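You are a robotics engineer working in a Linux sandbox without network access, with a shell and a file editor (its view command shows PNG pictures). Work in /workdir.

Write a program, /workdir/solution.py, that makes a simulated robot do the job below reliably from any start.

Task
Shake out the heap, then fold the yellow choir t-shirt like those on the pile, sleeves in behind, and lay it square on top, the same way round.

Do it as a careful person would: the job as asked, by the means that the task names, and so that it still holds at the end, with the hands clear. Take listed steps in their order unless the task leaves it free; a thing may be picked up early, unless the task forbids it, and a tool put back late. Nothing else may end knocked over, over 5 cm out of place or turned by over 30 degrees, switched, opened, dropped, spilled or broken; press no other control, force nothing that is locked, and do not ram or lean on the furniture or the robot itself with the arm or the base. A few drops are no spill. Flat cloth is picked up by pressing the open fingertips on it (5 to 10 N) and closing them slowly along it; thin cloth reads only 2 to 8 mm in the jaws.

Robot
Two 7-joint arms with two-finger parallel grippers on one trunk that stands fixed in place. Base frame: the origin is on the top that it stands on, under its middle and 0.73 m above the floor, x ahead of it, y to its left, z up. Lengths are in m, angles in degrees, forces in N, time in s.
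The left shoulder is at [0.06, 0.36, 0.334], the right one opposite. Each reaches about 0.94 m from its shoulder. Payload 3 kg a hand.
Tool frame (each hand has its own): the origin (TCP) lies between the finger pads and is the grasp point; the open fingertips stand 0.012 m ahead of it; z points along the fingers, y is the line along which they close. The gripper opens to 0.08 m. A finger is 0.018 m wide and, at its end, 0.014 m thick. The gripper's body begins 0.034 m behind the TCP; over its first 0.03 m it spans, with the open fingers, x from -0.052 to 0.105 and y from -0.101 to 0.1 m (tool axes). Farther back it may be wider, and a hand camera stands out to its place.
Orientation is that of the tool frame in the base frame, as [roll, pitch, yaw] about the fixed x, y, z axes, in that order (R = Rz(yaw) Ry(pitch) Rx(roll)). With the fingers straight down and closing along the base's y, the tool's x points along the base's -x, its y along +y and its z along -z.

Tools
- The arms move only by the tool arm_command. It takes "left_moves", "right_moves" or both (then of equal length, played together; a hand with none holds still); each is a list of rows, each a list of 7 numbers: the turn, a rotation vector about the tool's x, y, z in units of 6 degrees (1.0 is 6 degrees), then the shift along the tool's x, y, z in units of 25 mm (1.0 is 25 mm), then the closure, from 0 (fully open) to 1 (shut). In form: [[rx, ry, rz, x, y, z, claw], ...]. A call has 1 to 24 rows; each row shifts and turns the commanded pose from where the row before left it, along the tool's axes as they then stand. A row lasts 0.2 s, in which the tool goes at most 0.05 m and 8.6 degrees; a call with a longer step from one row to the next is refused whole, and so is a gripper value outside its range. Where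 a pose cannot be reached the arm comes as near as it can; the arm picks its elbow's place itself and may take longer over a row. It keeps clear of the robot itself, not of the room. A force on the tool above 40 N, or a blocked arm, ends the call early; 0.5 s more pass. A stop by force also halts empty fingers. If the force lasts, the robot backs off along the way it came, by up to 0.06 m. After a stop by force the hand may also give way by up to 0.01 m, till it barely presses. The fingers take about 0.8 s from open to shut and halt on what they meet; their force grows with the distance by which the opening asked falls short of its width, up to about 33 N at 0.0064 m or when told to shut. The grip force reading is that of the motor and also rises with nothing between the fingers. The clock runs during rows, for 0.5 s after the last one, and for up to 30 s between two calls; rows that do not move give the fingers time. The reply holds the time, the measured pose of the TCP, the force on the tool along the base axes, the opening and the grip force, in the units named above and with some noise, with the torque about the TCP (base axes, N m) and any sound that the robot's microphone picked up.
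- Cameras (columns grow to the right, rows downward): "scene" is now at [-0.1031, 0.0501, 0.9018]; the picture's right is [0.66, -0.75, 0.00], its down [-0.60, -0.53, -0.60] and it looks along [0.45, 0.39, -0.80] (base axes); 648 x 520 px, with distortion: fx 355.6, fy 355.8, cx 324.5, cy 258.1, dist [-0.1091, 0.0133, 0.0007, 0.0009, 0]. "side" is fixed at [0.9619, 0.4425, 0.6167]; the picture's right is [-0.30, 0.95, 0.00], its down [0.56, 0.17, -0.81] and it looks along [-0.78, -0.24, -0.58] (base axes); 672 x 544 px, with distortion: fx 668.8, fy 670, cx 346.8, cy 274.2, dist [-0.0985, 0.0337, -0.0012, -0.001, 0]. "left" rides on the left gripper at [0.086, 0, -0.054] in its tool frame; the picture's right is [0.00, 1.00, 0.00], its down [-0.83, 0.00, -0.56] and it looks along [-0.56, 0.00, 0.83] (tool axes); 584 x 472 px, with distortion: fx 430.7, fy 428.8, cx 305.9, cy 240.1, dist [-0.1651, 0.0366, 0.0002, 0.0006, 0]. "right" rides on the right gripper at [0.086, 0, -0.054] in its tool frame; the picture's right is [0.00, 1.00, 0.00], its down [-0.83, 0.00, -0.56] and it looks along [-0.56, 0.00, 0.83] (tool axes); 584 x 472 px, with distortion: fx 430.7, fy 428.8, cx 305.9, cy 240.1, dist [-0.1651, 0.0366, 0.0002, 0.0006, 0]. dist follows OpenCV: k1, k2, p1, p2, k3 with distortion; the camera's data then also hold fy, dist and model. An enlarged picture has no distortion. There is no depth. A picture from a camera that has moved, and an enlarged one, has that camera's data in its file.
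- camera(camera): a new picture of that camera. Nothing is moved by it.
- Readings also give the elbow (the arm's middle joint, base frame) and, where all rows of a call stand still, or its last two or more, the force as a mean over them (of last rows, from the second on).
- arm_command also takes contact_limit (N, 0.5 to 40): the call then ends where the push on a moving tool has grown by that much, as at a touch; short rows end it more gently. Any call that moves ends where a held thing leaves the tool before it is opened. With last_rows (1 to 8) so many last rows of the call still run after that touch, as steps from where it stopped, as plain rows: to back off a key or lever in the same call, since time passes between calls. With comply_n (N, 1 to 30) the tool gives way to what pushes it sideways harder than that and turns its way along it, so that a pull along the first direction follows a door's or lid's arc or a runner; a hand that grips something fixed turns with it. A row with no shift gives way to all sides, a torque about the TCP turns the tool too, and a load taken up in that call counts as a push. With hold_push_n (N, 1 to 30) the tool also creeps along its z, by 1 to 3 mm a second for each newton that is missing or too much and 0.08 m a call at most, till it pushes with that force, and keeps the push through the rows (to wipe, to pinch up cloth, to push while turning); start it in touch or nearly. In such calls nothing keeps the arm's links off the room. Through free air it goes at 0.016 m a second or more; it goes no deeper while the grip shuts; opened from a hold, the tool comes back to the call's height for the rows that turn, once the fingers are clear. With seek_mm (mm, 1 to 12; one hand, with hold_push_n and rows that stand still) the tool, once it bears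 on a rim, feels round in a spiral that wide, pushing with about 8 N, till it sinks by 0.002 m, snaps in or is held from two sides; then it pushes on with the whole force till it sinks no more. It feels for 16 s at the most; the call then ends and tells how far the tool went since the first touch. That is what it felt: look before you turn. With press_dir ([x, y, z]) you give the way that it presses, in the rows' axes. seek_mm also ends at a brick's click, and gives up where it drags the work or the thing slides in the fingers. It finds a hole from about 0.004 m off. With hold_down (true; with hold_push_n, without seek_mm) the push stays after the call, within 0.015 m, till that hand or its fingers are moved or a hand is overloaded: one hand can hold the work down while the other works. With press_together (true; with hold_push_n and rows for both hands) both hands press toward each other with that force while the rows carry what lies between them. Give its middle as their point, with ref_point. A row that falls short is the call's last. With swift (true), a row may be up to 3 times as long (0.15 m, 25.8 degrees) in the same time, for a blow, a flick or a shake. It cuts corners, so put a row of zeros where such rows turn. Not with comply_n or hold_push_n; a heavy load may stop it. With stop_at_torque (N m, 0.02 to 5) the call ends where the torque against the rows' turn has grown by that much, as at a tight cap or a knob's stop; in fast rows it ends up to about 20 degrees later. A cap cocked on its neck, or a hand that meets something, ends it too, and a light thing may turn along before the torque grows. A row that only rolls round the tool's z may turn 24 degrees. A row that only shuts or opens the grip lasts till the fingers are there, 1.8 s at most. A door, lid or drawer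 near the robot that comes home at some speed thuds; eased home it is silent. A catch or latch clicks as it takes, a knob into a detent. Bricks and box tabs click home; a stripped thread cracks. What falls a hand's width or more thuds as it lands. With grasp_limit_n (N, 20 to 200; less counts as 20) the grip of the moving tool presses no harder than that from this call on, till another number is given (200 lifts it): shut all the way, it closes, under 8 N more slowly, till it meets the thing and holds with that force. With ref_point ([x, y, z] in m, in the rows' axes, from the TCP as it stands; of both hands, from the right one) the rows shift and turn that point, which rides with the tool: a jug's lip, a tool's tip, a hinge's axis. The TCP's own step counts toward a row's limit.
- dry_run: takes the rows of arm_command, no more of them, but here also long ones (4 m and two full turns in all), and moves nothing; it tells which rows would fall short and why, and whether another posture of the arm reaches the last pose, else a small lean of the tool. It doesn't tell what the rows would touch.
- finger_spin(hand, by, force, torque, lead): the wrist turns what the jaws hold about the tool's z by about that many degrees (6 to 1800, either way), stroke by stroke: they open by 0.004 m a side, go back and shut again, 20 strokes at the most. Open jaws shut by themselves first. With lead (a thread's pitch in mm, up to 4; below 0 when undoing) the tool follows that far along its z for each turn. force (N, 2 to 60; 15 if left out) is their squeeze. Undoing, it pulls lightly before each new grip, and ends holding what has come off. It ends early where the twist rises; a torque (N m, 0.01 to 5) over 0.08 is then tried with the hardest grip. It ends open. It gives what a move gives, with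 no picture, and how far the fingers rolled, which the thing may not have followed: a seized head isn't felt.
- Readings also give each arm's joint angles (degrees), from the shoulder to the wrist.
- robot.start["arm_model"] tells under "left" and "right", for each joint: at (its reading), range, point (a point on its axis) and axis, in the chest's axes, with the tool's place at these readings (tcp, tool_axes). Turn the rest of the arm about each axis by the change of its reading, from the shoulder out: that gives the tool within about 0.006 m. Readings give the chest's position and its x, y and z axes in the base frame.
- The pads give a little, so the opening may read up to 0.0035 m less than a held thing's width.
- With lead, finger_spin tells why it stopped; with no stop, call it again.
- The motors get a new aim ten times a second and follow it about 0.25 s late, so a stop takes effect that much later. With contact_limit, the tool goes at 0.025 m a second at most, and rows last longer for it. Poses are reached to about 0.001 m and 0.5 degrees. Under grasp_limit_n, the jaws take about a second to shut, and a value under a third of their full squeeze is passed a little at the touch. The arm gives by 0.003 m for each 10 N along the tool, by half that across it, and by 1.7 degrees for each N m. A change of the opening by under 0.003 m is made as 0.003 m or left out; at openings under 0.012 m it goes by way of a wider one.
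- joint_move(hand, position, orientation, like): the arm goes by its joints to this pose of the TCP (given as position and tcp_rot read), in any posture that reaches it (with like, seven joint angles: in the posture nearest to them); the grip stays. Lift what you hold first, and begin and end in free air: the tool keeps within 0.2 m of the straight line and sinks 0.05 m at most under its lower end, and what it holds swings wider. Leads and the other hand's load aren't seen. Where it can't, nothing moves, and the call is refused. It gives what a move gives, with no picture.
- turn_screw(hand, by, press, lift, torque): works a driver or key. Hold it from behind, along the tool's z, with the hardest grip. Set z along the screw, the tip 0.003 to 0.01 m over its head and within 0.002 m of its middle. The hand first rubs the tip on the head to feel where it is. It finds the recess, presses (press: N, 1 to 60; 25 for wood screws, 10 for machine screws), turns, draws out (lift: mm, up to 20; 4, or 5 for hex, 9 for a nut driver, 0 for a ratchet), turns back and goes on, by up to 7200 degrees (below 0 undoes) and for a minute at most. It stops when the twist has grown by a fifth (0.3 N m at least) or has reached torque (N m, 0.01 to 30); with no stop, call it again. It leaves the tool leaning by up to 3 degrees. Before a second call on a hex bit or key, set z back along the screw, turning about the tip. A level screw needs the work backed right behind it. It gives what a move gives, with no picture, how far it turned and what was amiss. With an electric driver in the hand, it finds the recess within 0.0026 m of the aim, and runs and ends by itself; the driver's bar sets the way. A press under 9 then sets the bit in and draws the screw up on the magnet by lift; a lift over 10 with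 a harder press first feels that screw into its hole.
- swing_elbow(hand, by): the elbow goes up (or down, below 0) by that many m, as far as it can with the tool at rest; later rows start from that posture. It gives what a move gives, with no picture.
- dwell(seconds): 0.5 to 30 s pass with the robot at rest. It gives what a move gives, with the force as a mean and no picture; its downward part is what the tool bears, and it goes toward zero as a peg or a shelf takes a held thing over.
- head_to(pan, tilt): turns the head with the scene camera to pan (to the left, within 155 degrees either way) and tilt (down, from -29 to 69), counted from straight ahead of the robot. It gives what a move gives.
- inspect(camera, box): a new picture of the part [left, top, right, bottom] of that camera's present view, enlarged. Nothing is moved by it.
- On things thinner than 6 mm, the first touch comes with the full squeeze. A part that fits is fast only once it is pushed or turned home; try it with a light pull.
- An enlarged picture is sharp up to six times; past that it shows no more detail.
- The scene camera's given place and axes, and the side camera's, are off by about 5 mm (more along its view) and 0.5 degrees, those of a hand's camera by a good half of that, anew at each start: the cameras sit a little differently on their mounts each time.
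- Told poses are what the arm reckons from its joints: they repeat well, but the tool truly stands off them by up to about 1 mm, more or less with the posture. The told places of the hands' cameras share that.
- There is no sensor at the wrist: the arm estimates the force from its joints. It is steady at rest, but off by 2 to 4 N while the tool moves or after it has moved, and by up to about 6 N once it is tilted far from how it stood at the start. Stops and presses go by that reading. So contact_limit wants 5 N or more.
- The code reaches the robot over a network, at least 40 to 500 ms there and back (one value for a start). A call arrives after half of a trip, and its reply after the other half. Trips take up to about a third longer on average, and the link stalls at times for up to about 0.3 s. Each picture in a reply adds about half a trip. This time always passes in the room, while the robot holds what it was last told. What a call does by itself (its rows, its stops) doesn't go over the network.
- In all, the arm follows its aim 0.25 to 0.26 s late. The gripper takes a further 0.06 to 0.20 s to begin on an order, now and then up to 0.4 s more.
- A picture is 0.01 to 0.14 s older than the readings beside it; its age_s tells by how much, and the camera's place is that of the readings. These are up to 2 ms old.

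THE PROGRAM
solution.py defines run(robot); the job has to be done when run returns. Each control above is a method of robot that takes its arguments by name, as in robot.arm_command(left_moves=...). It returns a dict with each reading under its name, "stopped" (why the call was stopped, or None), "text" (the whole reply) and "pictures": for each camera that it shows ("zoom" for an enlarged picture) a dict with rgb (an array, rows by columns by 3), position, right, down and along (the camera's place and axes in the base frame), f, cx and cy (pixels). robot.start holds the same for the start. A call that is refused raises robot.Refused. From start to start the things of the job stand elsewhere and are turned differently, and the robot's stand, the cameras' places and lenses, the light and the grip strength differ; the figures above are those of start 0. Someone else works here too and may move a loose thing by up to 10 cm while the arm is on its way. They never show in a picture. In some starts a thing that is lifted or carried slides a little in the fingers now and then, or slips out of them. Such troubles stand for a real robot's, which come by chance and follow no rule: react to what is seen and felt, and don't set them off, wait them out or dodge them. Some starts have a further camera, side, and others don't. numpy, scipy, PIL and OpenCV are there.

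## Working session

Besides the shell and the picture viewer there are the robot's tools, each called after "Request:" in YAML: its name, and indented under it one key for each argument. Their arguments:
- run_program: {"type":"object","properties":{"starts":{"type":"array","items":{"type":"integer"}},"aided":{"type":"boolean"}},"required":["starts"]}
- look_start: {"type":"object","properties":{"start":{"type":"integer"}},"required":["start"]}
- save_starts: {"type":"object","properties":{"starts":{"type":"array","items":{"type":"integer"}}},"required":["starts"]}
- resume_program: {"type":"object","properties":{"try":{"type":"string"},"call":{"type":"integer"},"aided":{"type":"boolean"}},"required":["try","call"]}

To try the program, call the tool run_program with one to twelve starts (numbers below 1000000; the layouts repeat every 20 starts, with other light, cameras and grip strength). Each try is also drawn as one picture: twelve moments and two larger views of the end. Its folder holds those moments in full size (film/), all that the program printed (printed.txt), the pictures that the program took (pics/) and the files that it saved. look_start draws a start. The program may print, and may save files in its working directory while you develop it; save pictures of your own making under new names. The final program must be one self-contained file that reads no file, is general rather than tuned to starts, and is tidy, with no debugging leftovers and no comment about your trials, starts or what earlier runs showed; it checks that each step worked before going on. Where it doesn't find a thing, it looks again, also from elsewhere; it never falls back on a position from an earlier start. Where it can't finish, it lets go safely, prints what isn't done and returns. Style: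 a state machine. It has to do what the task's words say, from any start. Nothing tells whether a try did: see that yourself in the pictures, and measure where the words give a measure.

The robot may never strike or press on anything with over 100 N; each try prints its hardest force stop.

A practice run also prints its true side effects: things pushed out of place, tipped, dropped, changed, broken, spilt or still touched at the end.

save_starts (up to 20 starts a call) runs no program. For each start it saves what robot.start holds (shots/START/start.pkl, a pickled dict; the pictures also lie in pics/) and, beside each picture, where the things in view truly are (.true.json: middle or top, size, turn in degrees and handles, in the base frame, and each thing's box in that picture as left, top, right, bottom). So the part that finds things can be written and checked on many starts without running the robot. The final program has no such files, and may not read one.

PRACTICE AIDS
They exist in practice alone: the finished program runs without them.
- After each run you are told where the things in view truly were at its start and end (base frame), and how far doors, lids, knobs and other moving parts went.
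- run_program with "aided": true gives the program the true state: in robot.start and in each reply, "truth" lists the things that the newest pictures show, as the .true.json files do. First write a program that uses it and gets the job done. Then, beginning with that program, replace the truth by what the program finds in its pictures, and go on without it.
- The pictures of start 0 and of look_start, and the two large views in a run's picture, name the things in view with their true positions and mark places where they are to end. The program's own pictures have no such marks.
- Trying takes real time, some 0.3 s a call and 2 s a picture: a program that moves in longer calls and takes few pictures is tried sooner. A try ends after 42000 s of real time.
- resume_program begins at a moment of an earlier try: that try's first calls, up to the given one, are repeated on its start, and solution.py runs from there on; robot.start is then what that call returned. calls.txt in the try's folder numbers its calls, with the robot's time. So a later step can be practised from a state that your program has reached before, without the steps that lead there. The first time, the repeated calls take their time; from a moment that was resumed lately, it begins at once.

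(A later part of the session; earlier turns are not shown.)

```bash
cd /workdir; wc -l dev/sol.py; sed -n 1,420p dev/sol.py
```

```text
1184 dev/sol.py
"""Shake out a heaped t-shirt, fold it like those on the pile and lay it square on top.

The lowest point of a hanging shirt is one of its corners. The hands pass the shirt from corner to
corner and shake it until its shoulders show, then shake it by the shoulders or by one side and lay
it out flat, print up. They fold the lower half under the upper one, take it up along one side fold,
so that this side hangs behind, and lay it on the pile in an S, which puts the other side behind too.

Places on a shirt are (u, v): u across from its middle line, v along it from the top of the collar.
"""

from contextlib import suppress
from typing import NamedTuple

import cv2
import numpy as np
from scipy.ndimage import binary_fill_holes
from scipy.spatial.transform import Rotation

LEFT, RIGHT = HANDS = ("left", "right")
SHOULDER_OF = {LEFT: np.array([0.06, 0.36]), RIGHT: np.array([0.06, -0.36])}
YAW_MIDDLE = {LEFT: -90.0, RIGHT: 90.0}
REST_TWIST = {LEFT: -15.0, RIGHT: -25.0}  # an upper arm twists the other way as it swings inward
UPPER_ARM, FOREARM = 0.3266, 0.3928
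FINGERS_DOWN = Rotation.from_euler("y", 180, degrees=True)
FULL_GAP = 0.08
LAYER = 0.0019  # gap of the jaws for each pinched layer
THINNEST = 0.4 * LAYER
TOUCH_Z = 0.017  # the open fingertips are about to touch flat cloth
HOVER_Z = 0.11
TIME_LIMIT = 1400.0

CELL = 0.002
WORK_HEAD = (0, 56)
WORK_BOX = [225, 195, 540, 447]
WORK_AREA = ((0.06, -0.58), (0.62, 0.20))
WHOLE_TABLE = ((0.0, -0.60), (0.64, 0.88))

PILE_TOP = 0.048
PILE_HALF = np.array([0.0945, 0.1145])
HEM_V = 0.438
FOLD_V = 0.228
SIDE_U = 0.157
FOLD_U = 0.085
SHOULDER_HOLD = np.array([0.128, 0.053])
HEM_HOLD = np.array([0.147, 0.429])
SEAM = 5.5
HEAP_AREA = 0.007


class Trouble(Exception):
    """A step did not work out."""


class Overload(Trouble):
    """A move was stopped."""


# ---------------------------------------------------------------- geometry


def norm(vector):
    return np.linalg.norm(vector, axis=-1)


def unit(vector):
    return np.asarray(vector, float) / max(norm(vector), 1e-9)


def heading(vector):
    return float(np.degrees(np.arctan2(vector[1], vector[0])))


def wrapped(angle, middle=0.0, period=360.0):
    return (angle - middle + period / 2) % period - period / 2 + middle


class Frame:
    """A place and direction on the table; `along` runs from a shirt's collar to its hem."""

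    def __init__(self, origin, angle):
        self.origin = np.array(origin[:2], float)
        self.angle = wrapped(float(angle))
        self.along = np.array([np.cos(np.radians(angle)), np.sin(np.radians(angle))])
        self.across = np.array([-self.along[1], self.along[0]])
        self.axes = np.array([self.across, self.along])

    def at(self, places):
        return self.origin + np.asarray(places) @ self.axes

    def local(self, points):
        return (np.asarray(points)[..., :2] - self.origin) @ self.axes.T


class Outline:
    """A symmetric shape, given by its half: points within it, and on the firm part of its rim."""

    def __init__(self, half, firm_within=(1.0, 1.0)):
        half = np.array(half)
        self.ring = np.vstack([half, half[-2::-1] * [-1, 1]])
        rim, normals = [], []
        for start, end in zip(self.ring, self.ring[1:]):
            count = max(1, round(norm(end - start) / 0.01))
            rim += [start + (end - start) * (k + 0.5) / count for k in range(count)]
            normals += [unit(end - start)[::-1] * [1, -1]] * count
        firm = (np.abs(rim) < firm_within).all(1)
        self.rim, self.normals = np.array(rim)[firm], np.array(normals)[firm]
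        self.middle = (self.ring.min(0) + self.ring.max(0)) / 2
        grid = self.middle + np.mgrid[-12:13, -12:13].reshape(2, -1).T * 0.025
        self.inside = grid[self.depth(grid) > 0]

    def depth(self, places):
        """How far the places lie within the shape."""
        ring = self.ring.astype(np.float32)
        return np.array([cv2.pointPolygonTest(ring, tuple(map(float, p)), True) for p in places])


COLLAR = [(0, 0.016), (0.03, 0.011), (0.051, 0)]
SLEEVE = [(0.247, 0.11), (0.203, 0.194), (0.160, 0.178)]
SHIRT = Outline([*COLLAR, (0.135, 0.045), *SLEEVE, (SIDE_U, HEM_V), (0, HEM_V)])
YOKE = Outline([*COLLAR, (0.135, 0.045), (0.135, 0.2), (0, 0.2)], (0.134, 0.1))
FOLDED = Outline([(0, -0.103), (0.03, -0.105), (0.05, -0.112), (0.065, -0.095), (0.089, -0.084),
                  (0.089, 0.1), (0.08, 0.109), (0, 0.109)])


# ---------------------------------------------------------------- seeing


def project(picture, points):
    """Columns and rows at which a picture shows the points; -1 where it cannot."""
    offset = np.float32(points - np.asarray(picture["position"]))
    x, y, depth = (offset @ np.float32(picture[axis]) for axis in ("right", "down", "along"))
    x, y = x / np.maximum(depth, 0.01), y / np.maximum(depth, 0.01)
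    r2 = x * x + y * y
    if picture.get("dist") is not None:
        k1, k2, p1, p2, k3 = picture["dist"]
        radial = 1 + r2 * (k1 + r2 * (k2 + r2 * k3))
        x, y = (x * radial + 2 * p1 * x * y + p2 * (r2 + 2 * x * x),
                y * radial + 2 * p2 * x * y + p1 * (r2 + 2 * y * y))
    columns = picture["f"] * x + picture["cx"]
    rows = picture.get("fy", picture["f"]) * y + picture["cy"]
    return [np.float32(np.where((depth > 0.01) & (r2 < 2.2), v, -1)) for v in (columns, rows)]


def classify(picture, points):
    """Which of the points look like yellow cloth and green table, and how red they are."""
    image = cv2.GaussianBlur(picture["rgb"].astype(np.float32), (0, 0), 0.8)
    r, g, b = cv2.split(cv2.remap(image, *project(picture, points), cv2.INTER_LINEAR))
    warm = (g - b) / (r + g + b + 2)
    yellow = (warm > 0.18) & (r > 0.95 * g) & (g > 0.66 * r) & (r > 20)
    green = (g > 1.08 * r + 1) & (g > 1.08 * b) & (g > 12)
    return yellow, green, (r + 12) / (g + 12) * (r > 60)


def morph(mask, operation, size):
    kernel = cv2.getStructuringElement(cv2.MORPH_ELLIPSE, (size, size))
    return cv2.morphologyEx(mask.astype(np.uint8), operation, kernel) > 0


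def pieces(mask, least):
    """The connected parts of a mask with at least that area, largest first."""
    _, labels, stats, _ = cv2.connectedComponentsWithStats(mask.astype(np.uint8))
    areas = stats[1:, cv2.CC_STAT_AREA] * CELL ** 2
    return [labels == k + 1 for k in np.argsort(-areas) if areas[k] >= least]


class View:
    """A picture laid onto a level plane: where it shows cloth, bare table and red print."""

    def __init__(self, picture, area, height=0.003, shift=(0.0, 0.0)):
        self.picture, self.height, self.shift = picture, height, shift
        self.corner = np.array(area[0])
        size = np.round((area[1] - self.corner) / CELL).astype(int) + 1
        self.points = self.corner + CELL * np.moveaxis(np.indices(size), 0, -1)
        cloth, self.bare, redness = classify(
            picture, np.dstack([self.points - shift, np.full(size, height)]))
        cloth = morph(cloth, cv2.MORPH_OPEN, 3)
        self.cloth = binary_fill_holes(morph(cloth, cv2.MORPH_CLOSE, 7)) & ~self.bare
        usual = np.percentile(redness[cloth], 70) if cloth.any() else np.inf
        self.red = (redness > 1.13 * usual) & morph(self.cloth, cv2.MORPH_ERODE, 7)

    def forget(self, part):
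        self.cloth, self.bare, self.red = (m & ~part for m in (self.cloth, self.bare, self.red))

    def leave_out(self, pile, margin):
        self.forget((np.abs(pile.local(self.points)) < PILE_HALF + margin).all(-1))

    def keep_largest(self, least=0.002):
        """Keeps the largest piece of cloth alone and tells whether there is one."""
        found = pieces(self.cloth, least)
        self.cloth = found[0] if found else np.zeros_like(self.cloth)
        self.red &= self.cloth
        return bool(found)

    @property
    def area(self):
        return self.cloth.sum() * CELL ** 2

    @property
    def sign(self):
        return np.float32(self.cloth) - np.float32(self.bare)

    def read(self, layer, points):
        index = np.round((np.asarray(points) - self.corner) / CELL).astype(int)
        return layer[tuple(np.moveaxis(index.clip(0, np.array(layer.shape) - 1), -1, 0))]

    def edge(self, point, outward, span=0.03):
        """Where the cloth ends on the line through a point; the point itself if it does not."""
        line = point + np.outer(np.arange(-span, span, CELL / 2), outward)
        on = np.flatnonzero(self.read(self.cloth, line))
        return line[on[-1]] if len(on) and on[-1] < len(line) - 1 else point

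    def tip(self, outward, near=None, radius=0.05):
        """The cloth's outermost point in a direction, and the way from there into the cloth."""
        cloth = self.points[self.cloth]
        among = cloth if near is None else cloth[norm(cloth - near) < radius]
        if len(among) < 20:
            raise Trouble("there is no corner to take")
        reach = among @ outward
        tip = among[reach > reach.max() - 0.003].mean(0)
        tip = among[np.argmin(norm(among - tip))]
        return tip, unit(cloth[norm(cloth - tip) < 0.05].mean(0) - tip)

    def match(self, outline, frame, band=0.009):
        """For each point of the rim: 1 where the cloth ends there, about 0 where it does not."""
        inner, outer = (self.read(self.sign, frame.at(outline.rim + side * band * outline.normals))
                        for side in (-1, 1))
        return (inner - outer) / 2

    def seam(self, frame, side):
        """How much a seam, as of a sleeve, stands out of the grain on one side of a shirt's chest."""
        places = np.moveaxis(np.mgrid[58:104, 48:222], 0, -1) * (0.001 * side, 0.001)
        points = np.dstack([frame.at(places) - self.shift, np.full(places.shape[:2], self.height)])
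        patch = cv2.remap(self.picture["rgb"], *project(self.picture, points), cv2.INTER_CUBIC)
        shade = np.log(patch[..., :2].sum(-1, dtype=np.float32) + 10)
        responses = []
        for angle in range(0, 180, 10):
            across, along = Frame((0, 0), angle).local(np.mgrid[-14:15, -14:15].T).T
            wide, thin = (np.exp(-(along / 7) ** 2 / 2 - (across / s) ** 2 / 2) for s in (2.2, 1.3))
            responses.append(cv2.filter2D(shade, -1, wide / wide.sum() - thin / thin.sum()))
        lines = np.max(responses, 0)[12:-12, 12:-12]
        return float(np.median(lines.max(1)) / np.median(lines))

    def fit(self, outline, middle, angle, turn, slide):
        """The frame in which an outline best covers the cloth and follows its edges."""
        pad = int((slide + 0.42) / CELL)
        sign = np.pad(self.sign, pad)
        cover = np.pad(np.float32(self.cloth), pad).ravel()
        strides = np.array([sign.shape[1], 1])

        def index(offsets):
            return np.round(offsets / CELL).astype(np.int32) @ strides

        def search(field, band, middle, angles, shifts, thin):
            rim, normals = outline.rim[::thin] - outline.middle, outline.normals[::thin]
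            starts = index(middle + shifts - self.corner + pad * CELL)[:, None]
            best = []
            for angle in angles:
                axes = Frame((0, 0), angle).axes
                inner, outer = (field.take(starts + index((rim + side * band * normals) @ axes),
                                           mode="clip").sum(1) for side in (-1, 1))
                covered = cover.take(starts + index((outline.inside - outline.middle) @ axes),
                                     mode="clip").sum(1)
                score = (inner - outer) * 0.005 * thin + covered * 0.005
                best.append((score.max(), angle, middle + shifts[score.argmax()]))
            return best

        def grid(step, count):
            return np.mgrid[-count:count + 1, -count:count + 1].reshape(2, -1).T * step

        coarse, medium, fine = (cv2.GaussianBlur(sign, (0, 0), s).ravel() for s in (3, 2, 1.2))
        rough = search(coarse, 0.014, np.asarray(middle), angle + np.arange(-turn, turn + 1, 5),
                       grid(0.012, round(slide / 0.012)), 2)
        polished = []
        for _, angle, middle in sorted(rough, key=lambda entry: -entry[0])[:8]:
            for field, band, turns, step in ((medium, 0.008, 1.5, 0.004), (fine, 0.005, 0.5, 0.002)):
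                score, angle, middle = max(
                    search(field, band, middle, angle + turns * np.arange(-2, 3), grid(step, 2), 1),
                    key=lambda entry: entry[0])
            polished.append((score, angle, middle))
        _, angle, middle = max(polished, key=lambda entry: entry[0])
        return Frame(Frame(middle, angle).at(-outline.middle), angle)

    def offset_to(self, close_up, span):
        """The shift that lays this view onto a close-up, and the share in which they then agree."""
        steps = round(span / CELL)
        size = np.array(close_up.cloth.shape) + 2 * steps
        around = close_up.corner + CELL * (np.moveaxis(np.indices(size), 0, -1) - steps)
        wide, near = self.read(self.sign, around), close_up.sign
        agree = cv2.matchTemplate(wide, near, cv2.TM_CCORR)
        known = cv2.matchTemplate(np.abs(wide), np.abs(near), cv2.TM_CCORR)
        if known[steps, steps] < 0.2 * near.size:
            return np.zeros(2), 1.0
        share = 0.5 + 0.5 * agree / np.maximum(known, 1)
        shifts = CELL * (steps - np.moveaxis(np.indices(share.shape), 0, -1))
        best = np.unravel_index(np.argmax(share - 0.8 * norm(shifts)), share.shape)
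        return shifts[best], float(share[best])


def find_pile(view, middle, angle, turn, slide):
    """The pile's frame, from its middle, and the share of its rim that is seen there."""
    view.bare = ~view.cloth
    pile = view.fit(FOLDED, middle, angle, turn, slide)
    return pile, float(view.match(FOLDED, pile).mean())


def print_place(view, frame, half):
    """Where the red print lies within a box about the frame's origin, or None."""
    red = frame.local(view.points[view.red])
    red = red[(np.abs(red) < half).all(1)]
    return red.mean(0) if len(red) >= 15 else None


# ---------------------------------------------------------------- moving


class Pace(NamedTuple):
    step: float
    turn: float


SLOW, STEADY, BRISK, SWIFT = Pace(0.026, 6), Pace(0.046, 8), Pace(0.075, 14), Pace(0.11, 22)


class Spot(NamedTuple):
    """A hand's pose: `lean` is the way and angle by which its wrist leans from upright."""
    point: np.ndarray
    yaw: float
    lean: np.ndarray
    gap: float


def to(place=None, z=None, **changes):
    """The changes that make a hand's next Spot."""
    if place is not None:
        changes["point"] = np.array([place[0], place[1], z], float)
    if "lean" in changes:
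        changes["lean"] = np.array(changes["lean"], float)
    return changes


def bow(hand, point):
    """The lean that keeps the wrist clear of its own shoulder, and adds reach far from it."""
    out = point[:2] - SHOULDER_OF[hand]
    stretch = np.hypot(norm(out), 1.1 * max(point[2] - 0.1, 0))
    near = np.interp(norm(out), [0.12, 0.19, 0.335], [47, 33, 0])
    return unit(out) * (near - np.interp(stretch, [0.76, 0.99], [0, 50]))


def levelled(hand, place, yaw, lean=(0.0, 0.0)):
    """The lean with which both fingertips meet the table together."""
    closing = Frame((0, 0), yaw).across
    return lean - closing * ((lean + bow(hand, np.r_[place, 0])) @ closing)


def rotations(hand, spots):
    leans = np.array([s.lean + bow(hand, s.point) for s in spots])
    tilts = Rotation.from_rotvec(np.radians(leans) @ [[0, 1, 0], [-1, 0, 0]])
    return tilts * Rotation.from_euler("z", [[s.yaw] for s in spots], degrees=True) * FINGERS_DOWN


def posture(hand, spot, twist):
    """Joint angles that about reach a spot, with the elbow over the arm."""
    out = spot.point[:2] - SHOULDER_OF[hand]
    lean = np.radians((spot.lean + bow(hand, spot.point)) @ unit(out))
    wrist = (norm(out) + 0.21 * np.sin(lean) - 0.088 * np.cos(lean),
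             spot.point[2] + 0.21 * np.cos(lean) + 0.088 * np.sin(lean) - 0.334)
    span = min(norm(wrist), 0.71)
    at_shoulder, at_wrist = (np.degrees(np.arccos((span ** 2 + a ** 2 - b ** 2) / (2 * a * span)))
                             for a, b in ((UPPER_ARM, FOREARM), (FOREARM, UPPER_ARM)))
    shoulder, elbow = 75.4 - heading(wrist) - at_shoulder, 26.8 + at_shoulder + at_wrist
    side = 1 if hand == RIGHT else -1
    return [side * heading(out) - twist, shoulder, twist, elbow, 0.0,
            180 - shoulder - elbow - np.degrees(lean), side * (heading(out) - spot.yaw)]


def rows_through(hand, spots):
    """The rows of arm_command that lead from the first spot through the others."""
    turned = rotations(hand, spots)
    back = turned[:-1].inv()
    shifts = back.apply(np.diff([s.point for s in spots], axis=0))
    claws = np.clip([1 - s.gap / FULL_GAP for s in spots[1:]], 0, 1)
    return np.c_[np.degrees((back * turned[1:]).as_rotvec()) / 6, shifts / 0.025, claws]


def between(start, goal, count):
    return [Spot(*(a + (b - a) * k / count for a, b in zip(start, goal))) for k in range(count + 1)]


class Arms:
    """Both arms, moved through Spots; raises Trouble where they stop, fall short or lose cloth."""

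    def __init__(self, robot):
        self.robot = robot
        self.reading = robot.start
        self.spot = {hand: self.measured(hand, self.gap(hand)) for hand in HANDS}
        self.holding = {hand for hand in HANDS if THINNEST < self.gap(hand) < 0.015}
        for hand in self.holding:
            self.spot[hand] = self.spot[hand]._replace(gap=0.0)

    def gap(self, hand):
        return self.reading[f"{hand}_finger_gap"]

    def point(self, hand):
        return self.spot[hand].point

    def twist(self, hand):
        return self.reading[f"{hand}_joint angles"][2]

    def elbow_out(self, hand):
        return abs(self.twist(hand)) > 60

    def measured(self, hand, gap):
        point = np.array(self.reading[f"{hand}_position"], float)
        turned = Rotation.from_euler("xyz", self.reading[f"{hand}_tcp_rot"], degrees=True)
        up = turned.apply([0, 0, -1])
        lean = unit(up[:2]) * np.degrees(np.arccos(np.clip(up[2], -1, 1)))
        upright = Rotation.from_rotvec(np.radians([lean[1], -lean[0], 0])) * turned
        yaw = wrapped(heading(upright.apply([-1, 0, 0])), YAW_MIDDLE[hand])
        return Spot(point, yaw, lean - bow(hand, point), gap)
```

```bash
cd /workdir; sed -n 420,800p dev/sol.py
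```

```text
    def play(self, paths, **options):
        """Plays one row for each spot of the paths, which are equally long."""
        for first in range(0, len(next(iter(paths.values()))), 24):
            part = {hand: path[first:first + 24] for hand, path in paths.items()}
            moves = {f"{hand}_moves": rows_through(hand, [self.spot[hand], *path]).tolist()
                     for hand, path in part.items()}
            self.reading = self.robot.arm_command(**moves, **options)
            stopped = self.reading["stopped"]
            for hand, path in part.items():
                self.spot[hand] = self.measured(hand, path[-1].gap)
            lost = {hand for hand in self.holding if self.gap(hand) < THINNEST}
            self.holding -= lost
            if lost:
                raise Trouble("the shirt slipped out of the fingers")
            if stopped and "contact_limit" not in options:
                raise Overload(stopped)
            if not stopped and any(norm(self.point(hand) - path[-1].point) > 0.02
                                   for hand, path in part.items()):
                raise Trouble("an arm fell short")

    def move(self, pace=STEADY, left=(), right=(), **options):
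        """Leads the hands through their waypoints, which they reach in step."""
        ways = {hand: list(way) for hand, way in zip(HANDS, (left, right)) if way}
        paths = {hand: [self.spot[hand]] for hand in ways}
        for k in range(max(map(len, ways.values()))):
            goals = {hand: paths[hand][-1]._replace(**(way[k] if k < len(way) else {}))
                     for hand, way in ways.items()}
            count = 1
            while True:
                legs = {hand: between(paths[hand][-1], goals[hand], count) for hand in ways}
                rows = np.vstack([rows_through(hand, leg) for hand, leg in legs.items()])
                excess = max(norm(rows[:, :3]).max() * 6 / pace.turn,
                             norm(rows[:, 3:6]).max() * 0.025 / pace.step)
                if excess <= 1:
                    break
                count = max(count + 1, int(count * excess))
            for hand, leg in legs.items():
                paths[hand] += leg[1:]
        if pace.step > STEADY.step:
            options["swift"] = True
        self.play({hand: path[1:] for hand, path in paths.items()}, **options)

    def jiggle(self, gaps, **options):
        """Sets each hand's gaps row by row; a slight rocking keeps the rows at their pace."""
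        paths = {}
        for hand, steps in gaps.items():
            spot = self.spot[hand]
            rock = np.r_[Frame((0, 0), spot.yaw).along, 0] * 0.0012
            paths[hand] = [spot._replace(point=spot.point + rock * ((k + 1) % 2), gap=gap)
                           for k, gap in enumerate(steps)]
        self.play(paths, **options)

    def shake(self, times):
        dips = [0.09, 0.09, 0, 0] * times
        self.play({hand: [self.spot[hand]._replace(point=self.point(hand) - [0, 0, dip])
                          for dip in dips] for hand in self.holding}, swift=True)

    def let_go(self, hands, gap=0.035):
        self.holding -= set(hands)
        self.jiggle({hand: [max(gap, self.spot[hand].gap)] * 2 for hand in hands})

    def transfer(self, hand, changes, twist=0.0):
        """Takes an empty hand somewhere by its joints, which keeps its elbow off the furniture."""
        goal = self.spot[hand]._replace(**changes)
        try:
            self.reading = self.robot.joint_move(
                hand=hand, position=goal.point.tolist(), like=posture(hand, goal, twist),
                orientation=rotations(hand, [goal])[0].as_euler("xyz", degrees=True).tolist())
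            self.spot[hand] = self.measured(hand, goal.gap)
        except self.robot.Refused:
            pass
        if norm(self.point(hand) - goal.point) > 0.01:
            self.move(**{hand: [changes]})

    def untwist(self, hand, twist):
        if abs(self.twist(hand) - twist) > 22:
            self.transfer(hand, {}, twist)

    def park(self, hands=HANDS):
        """Takes empty hands up and out of the way."""
        rest = {LEFT: to((0.44, 0.27), 0.28, yaw=-90, lean=(0, 0)),
                RIGHT: to((0.42, -0.55), 0.25, yaw=90, lean=(0, 0))}
        hands = [hand for hand in hands if norm(self.point(hand) - rest[hand]["point"]) > 0.02]
        low = {hand: [to(self.point(hand), 0.17)] for hand in hands
               if self.point(hand)[2] < (0.07 if self.elbow_out(hand) else 0.145)}
        if low:
            self.move(BRISK, **low)
        for hand in hands:
            self.transfer(hand, rest[hand], REST_TWIST[hand])


# ---------------------------------------------------------------- the job


class Pinch(NamedTuple):
    """Where and how to pinch; after a catch no thicker than `least`, it moves on `inward`."""
    place: np.ndarray
    yaw: float
    inward: np.ndarray
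    gap: float = 0.034
    least: float = THINNEST
    lean: tuple = (0.0, 0.0)
    twist: float = 0.0
    corner: bool = False


def closing_along(direction, near):
    return wrapped(heading(direction) - 90, near, 180)


def corner_pinch(hand, tip, inward):
    """Near the shoulder the wrist has to lean outward, so the fingers close across that way."""
    out = tip - SHOULDER_OF[hand]
    twist = min(0.55 * heading(out), 28) if hand == RIGHT else 0.0
    if norm(out) < 0.29:
        return Pinch(tip + 0.013 * inward, heading(out), inward, twist=twist, corner=True)
    return Pinch(tip + 0.009 * inward, closing_along(inward, 0.75 * YAW_MIDDLE[hand]), inward,
                 twist=twist, corner=True)


def parting(line):
    """How far each wrist leans along the line from the right hand to the left one, to keep apart."""
    return (np.interp(line, [-15, 50, 120, 160], [20, 0, 0, 15]),
            np.interp(line, [-15, 15, 120, 160], [-12, 0, 0, -15]))


class Job:
    """The state machine: each state is a method that returns the next one, or None at the end."""

    def __init__(self, robot):
        self.robot = robot
        self.arms = Arms(robot)
        self.head = None
        self.errors = []  # of the scene camera on the table, as the hands' cameras saw them
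        self.shift = np.zeros(2)
        self.view = None
        self.pile = None
        self.table_edge = None
        self.shirt = None
        self.holds = {}  # (u, v) of each hand's hold
        self.print_up = False
        self.lays = 0  # since the shirt last hung from one hand
        self.done = False

    @property
    def time_left(self):
        return self.robot.start["time_s"] + TIME_LIMIT - self.arms.reading["time_s"]

    def run(self):
        state, troubles = self.survey, 0
        while state and self.time_left > 0 and troubles < 25:
            try:
                state = self.step(state)
            except (Trouble, self.robot.Refused) as trouble:
                print(f"{state.__name__}: {trouble}")
                state, troubles = self.recover, troubles + 1
        if not self.done:
            self.give_up()

    def step(self, state):
        return state()

    # ---- looking

    def picture(self, camera):
        return self.robot.camera(camera=camera)["pictures"][camera]

    def turn_head(self, pan, tilt):
        if self.head != (pan, tilt):
            self.robot.head_to(pan=pan, tilt=tilt)
            self.head = (pan, tilt)

    def look(self, height=0.003):
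        """Views the work area; tells whether the shirt is in it."""
        self.turn_head(*WORK_HEAD)
        picture = self.robot.inspect(camera="scene", box=WORK_BOX)["pictures"]["zoom"]
        self.view = View(picture, WORK_AREA, height, self.shift)
        columns = self.view.bare.any(0)
        ends = self.view.points[-1 - self.view.bare[::-1].argmax(0), 0, 0][columns]
        if len(ends) > 100:
            self.table_edge = float(np.percentile(ends, 80))
        self.view.bare |= (self.view.points[..., 0] > self.table_edge - 0.006) & ~self.view.cloth
        self.view.leave_out(self.pile, (0.018, 0.04))
        return self.view.keep_largest()

    def search_views(self):
        """Pictures of the whole table from ever other places."""
        for pan, place in ((40, (0.42, 0.62)), (40, (0.52, 0.0)), (0, (0.44, 0.3)), (-40, None)):
            if place:
                self.arms.transfer(LEFT, to(place, 0.33, yaw=-45, lean=(0, 0)))
            self.turn_head(pan, 54)
            yield self.picture("scene")

    def close_up(self, hand, place, half, height=0.003):
        return View(self.picture(hand), (place - half, place + half), height)

    def look_at_pile(self, height):
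        """Views the pile from above with the left hand's camera."""
        over = self.pile.origin + (0.04, -0.05)
        self.arms.transfer(LEFT, to(over, 0.30, yaw=-90, lean=(0, -28)))
        return self.close_up(LEFT, self.pile.origin, 0.26, height)

    def flat_frame(self, slanted=False):
        """Where the shirt is laid out; slanted, it leaves both arms room to take it by its middle."""
        top = self.pile.at(PILE_HALF * [(-1, -1), (-1, 1)])[:, 1].min() - 0.045
        if slanted:
            return Frame((self.table_edge - 0.245, min(top - 0.01, 0.03)), -68)
        return Frame((self.table_edge - 0.212 - 0.17 * min(top, 0.03), min(top, 0.03)), -80)

    def on_table(self, place, inward):
        """The place, moved inward until it is clear of the table's edge."""
        over = place[0] - (self.table_edge - 0.018)
        return place + inward * max(over, 0) / max(-inward[0], 0.5)

    def off_pile(self, place, gap):
        """The place, moved away from the pile until the open fingers are clear of it."""
        local = self.pile.local(place)
        away = local - np.clip(local, -PILE_HALF, PILE_HALF)
        return place + unit(away) @ self.pile.axes * max(gap / 2 + 0.038 - norm(away), 0)

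    # ---- pinching

    def pinch(self, **pinches):
        """Takes up flat cloth with one hand or both; a hand that misses tries again wider."""
        arms = self.arms
        arms.move(SWIFT, **{hand: [to(p.place, HOVER_Z + 0.3 * max(arms.point(hand)[2] - HOVER_Z, 0),
                                      yaw=p.yaw, lean=p.lean, gap=p.gap), to(p.place, HOVER_Z)]
                            for hand, p in pinches.items()})
        for hand, p in pinches.items():
            arms.untwist(hand, p.twist)
        pinches = self.aimed(pinches)
        for _ in range(3):
            with suppress(Overload):
                self.press_and_close({hand: p._replace(place=self.off_pile(p.place, p.gap))
                                      for hand, p in pinches.items()})
                arms.holding |= {hand for hand, p in pinches.items() if arms.gap(hand) > p.least}
            pinches = {hand: p._replace(place=p.place + 0.006 * p.inward,
                                        gap=min(p.gap + 0.014, 0.07))
                       for hand, p in pinches.items() if hand not in arms.holding}
            if not pinches:
                return
            arms.move(**{hand: [to(arms.point(hand), 0.03),
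                                to(self.off_pile(p.place, p.gap), 0.04, gap=p.gap)]
                         for hand, p in pinches.items()})
        raise Trouble("the fingers found no hold")

    def aimed(self, pinches):
        """The pinches, checked by what the hands' cameras see; those at a corner are corrected."""
        aimed = {}
        for hand, p in pinches.items():
            close_up = self.close_up(hand, p.place, 0.064, self.view.height)
            close_up.forget(close_up.points[..., 0] > self.table_edge - 0.008)
            free = p.corner and p.place[0] < self.table_edge - 0.03
            shift, agreement = self.view.offset_to(close_up, 0.034 if free else 0.004)
            if agreement < 0.75:
                raise Trouble("the shirt is no longer where it was seen")
            if free:
                self.errors.append(self.view.shift + shift)
                self.shift = np.median(self.errors, 0)
            aimed[hand] = p._replace(place=p.place + shift * free)
        return aimed

    def press_and_close(self, pinches):
        ways = {}
        for hand, p in pinches.items():
            lean = levelled(hand, p.place, p.yaw, p.lean)
            tilt = norm(lean + bow(hand, np.r_[p.place, 0]))
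            z = TOUCH_Z + 0.007 * np.sin(np.radians(tilt)) + 0.6 * (p.least - THINNEST)
            ways[hand] = [to(p.place, 0.036, gap=p.gap, lean=lean), to(p.place, z + 0.004),
                          to(p.place, z)]
        self.arms.move(**ways)
        rows = int(np.ceil(max(p.gap for p in pinches.values()) / 0.009))
        shares = np.r_[1, 1, np.linspace(1, 0, rows + 1), 0, 0]
        self.arms.jiggle({hand: p.gap * shares for hand, p in pinches.items()}, hold_push_n=7)

    # ---- states

    def survey(self):
        """Finds the pile and which way round it lies."""
        for picture in self.first_views():
            view = View(picture, WHOLE_TABLE, PILE_TOP - 0.006)
            fits = [find_pile(view, view.points[piece].mean(0), 0, 180, 0.06)
                    for piece in pieces(view.cloth, 0.015)[:2]]
            pile, seen = max(fits, key=lambda fit: fit[1], default=(None, 0))
            notes = print_place(view, pile, PILE_HALF) if seen > 0.55 else None
            if notes is not None:
                self.pile = pile if notes[1] > 0 else Frame(pile.origin, pile.angle + 180)
                self.view = View(picture, WHOLE_TABLE, 0.03)
                self.view.leave_out(self.pile, (0.025, 0.025))
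                return self.take_heap if self.view.keep_largest(HEAP_AREA) else self.search
        print("Not done: no pile of folded shirts was found.")
        return None

    def first_views(self):
        if "scene" in self.robot.start["pictures"]:
            yield self.robot.start["pictures"]["scene"]
        self.arms.park([RIGHT, LEFT])
        yield from self.search_views()

    def search(self):
        """Looks all over the table for the shirt; where there is none, it lies on the pile."""
        self.arms.park()
        for picture in self.search_views():
            self.view = View(picture, WHOLE_TABLE, 0.03)
            self.view.leave_out(self.pile, (0.04, 0.04))
            if self.view.keep_largest(HEAP_AREA):
                return self.take_heap
        return self.check

    def take_heap(self):
        """The left hand takes the heap by its top, or a flat heap by what it feels."""
        arms = self.arms
        place = self.view.points[self.view.cloth].mean(0)
        arms.park([RIGHT])
        self.turn_head(*WORK_HEAD)
        for _ in range(3):
            yaw = wrapped(heading(place - SHOULDER_OF[LEFT]) - 60)
            arms.move(SWIFT, left=[to(place, 0.21, yaw=yaw, gap=0.056,
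                                      lean=25 * Frame((0, 0), yaw).along)])
            view = self.close_up(LEFT, place, 0.24, 0.03)
            view.leave_out(self.pile, (0.025, 0.025))
            if not view.keep_largest():
                return self.search
            depth = cv2.distanceTransform(view.cloth.astype(np.uint8), cv2.DIST_L2, 3)
            place, earlier = view.points[np.unravel_index(depth.argmax(), depth.shape)], place
            if norm(place - earlier) < 0.06:
                break
        place = self.off_pile(place, 0.07)
        arms.move(BRISK, left=[to(place, 0.12, lean=levelled(LEFT, place, yaw))])
        for z in (0.056, TOUCH_Z - 0.005) if view.area < 0.04 else (TOUCH_Z - 0.005,):
            if self.grab(place, 0.056, z):
                arms.move(BRISK, left=[to(place, 0.36)])
                return self.hang
        raise Trouble("the heap was missed")

    def grab(self, place, free_z, z):
        """Sinks the open left hand, from a free height on by feel, and shuts it."""
        arms = self.arms
        arms.move(left=[to(place, free_z, gap=0.056)])
        if z < free_z:
            arms.move(left=[to(place, z)], contact_limit=8)
        arms.jiggle({LEFT: np.r_[np.linspace(0.045, 0, 5), 0]})
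        arms.move(left=[to(place, arms.point(LEFT)[2] + 0.04)])
        if arms.gap(LEFT) > THINNEST:
            arms.holding.add(LEFT)
        return LEFT in arms.holding

    def hang(self):
        """Shakes the shirt from one hand and draws it onto the table, its lowest corner trailing."""
        arms = self.arms
        hand, = arms.holding
        self.lays = 0
        self.turn_head(*WORK_HEAD)
        top = np.array([0.41, -0.05, 0.60])
        arms.move(BRISK, **{hand: [to(top, top[2], yaw=YAW_MIDDLE[hand], lean=(0, 0))]})
        arms.shake(2)
        length = self.hanging_length(top)
        if hand == RIGHT and length > 0.38:
            arms.move(right=[to(top, length + 0.02), to((top[0], -0.09 - length), 0.12)])
            return self.take_second_corner
        run = min(0.27, length - 0.04)
        end = top[:2] - (0, run + 0.02)
        arms.move(**{hand: [to(top, length + 0.02), to(end, length - run), to(end, 0.07)]})
        arms.let_go([hand])
        arms.park([hand])
        if not self.look():
            return self.search
        self.pinch(right=corner_pinch(RIGHT, *self.view.tip(np.array([0, 1.0]))))
        return self.hang

    def hanging_length(self, top):
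        drops, sides = np.meshgrid(np.arange(0, 0.54, CELL), np.arange(-0.16, 0.12, CELL),
                                   indexing="ij")
        cloth, _, _ = classify(self.picture("scene"), top + np.dstack([0 * drops, sides, -drops]))
        found = pieces(morph(cloth, cv2.MORPH_CLOSE, 9), 0.003)
        return float(np.clip(drops[found[0]].max(), 0.2, 0.5)) if found else 0.35

    def take_second_corner(self):
        if not self.look():
            raise Trouble("the trailing shirt is not to be seen")
```

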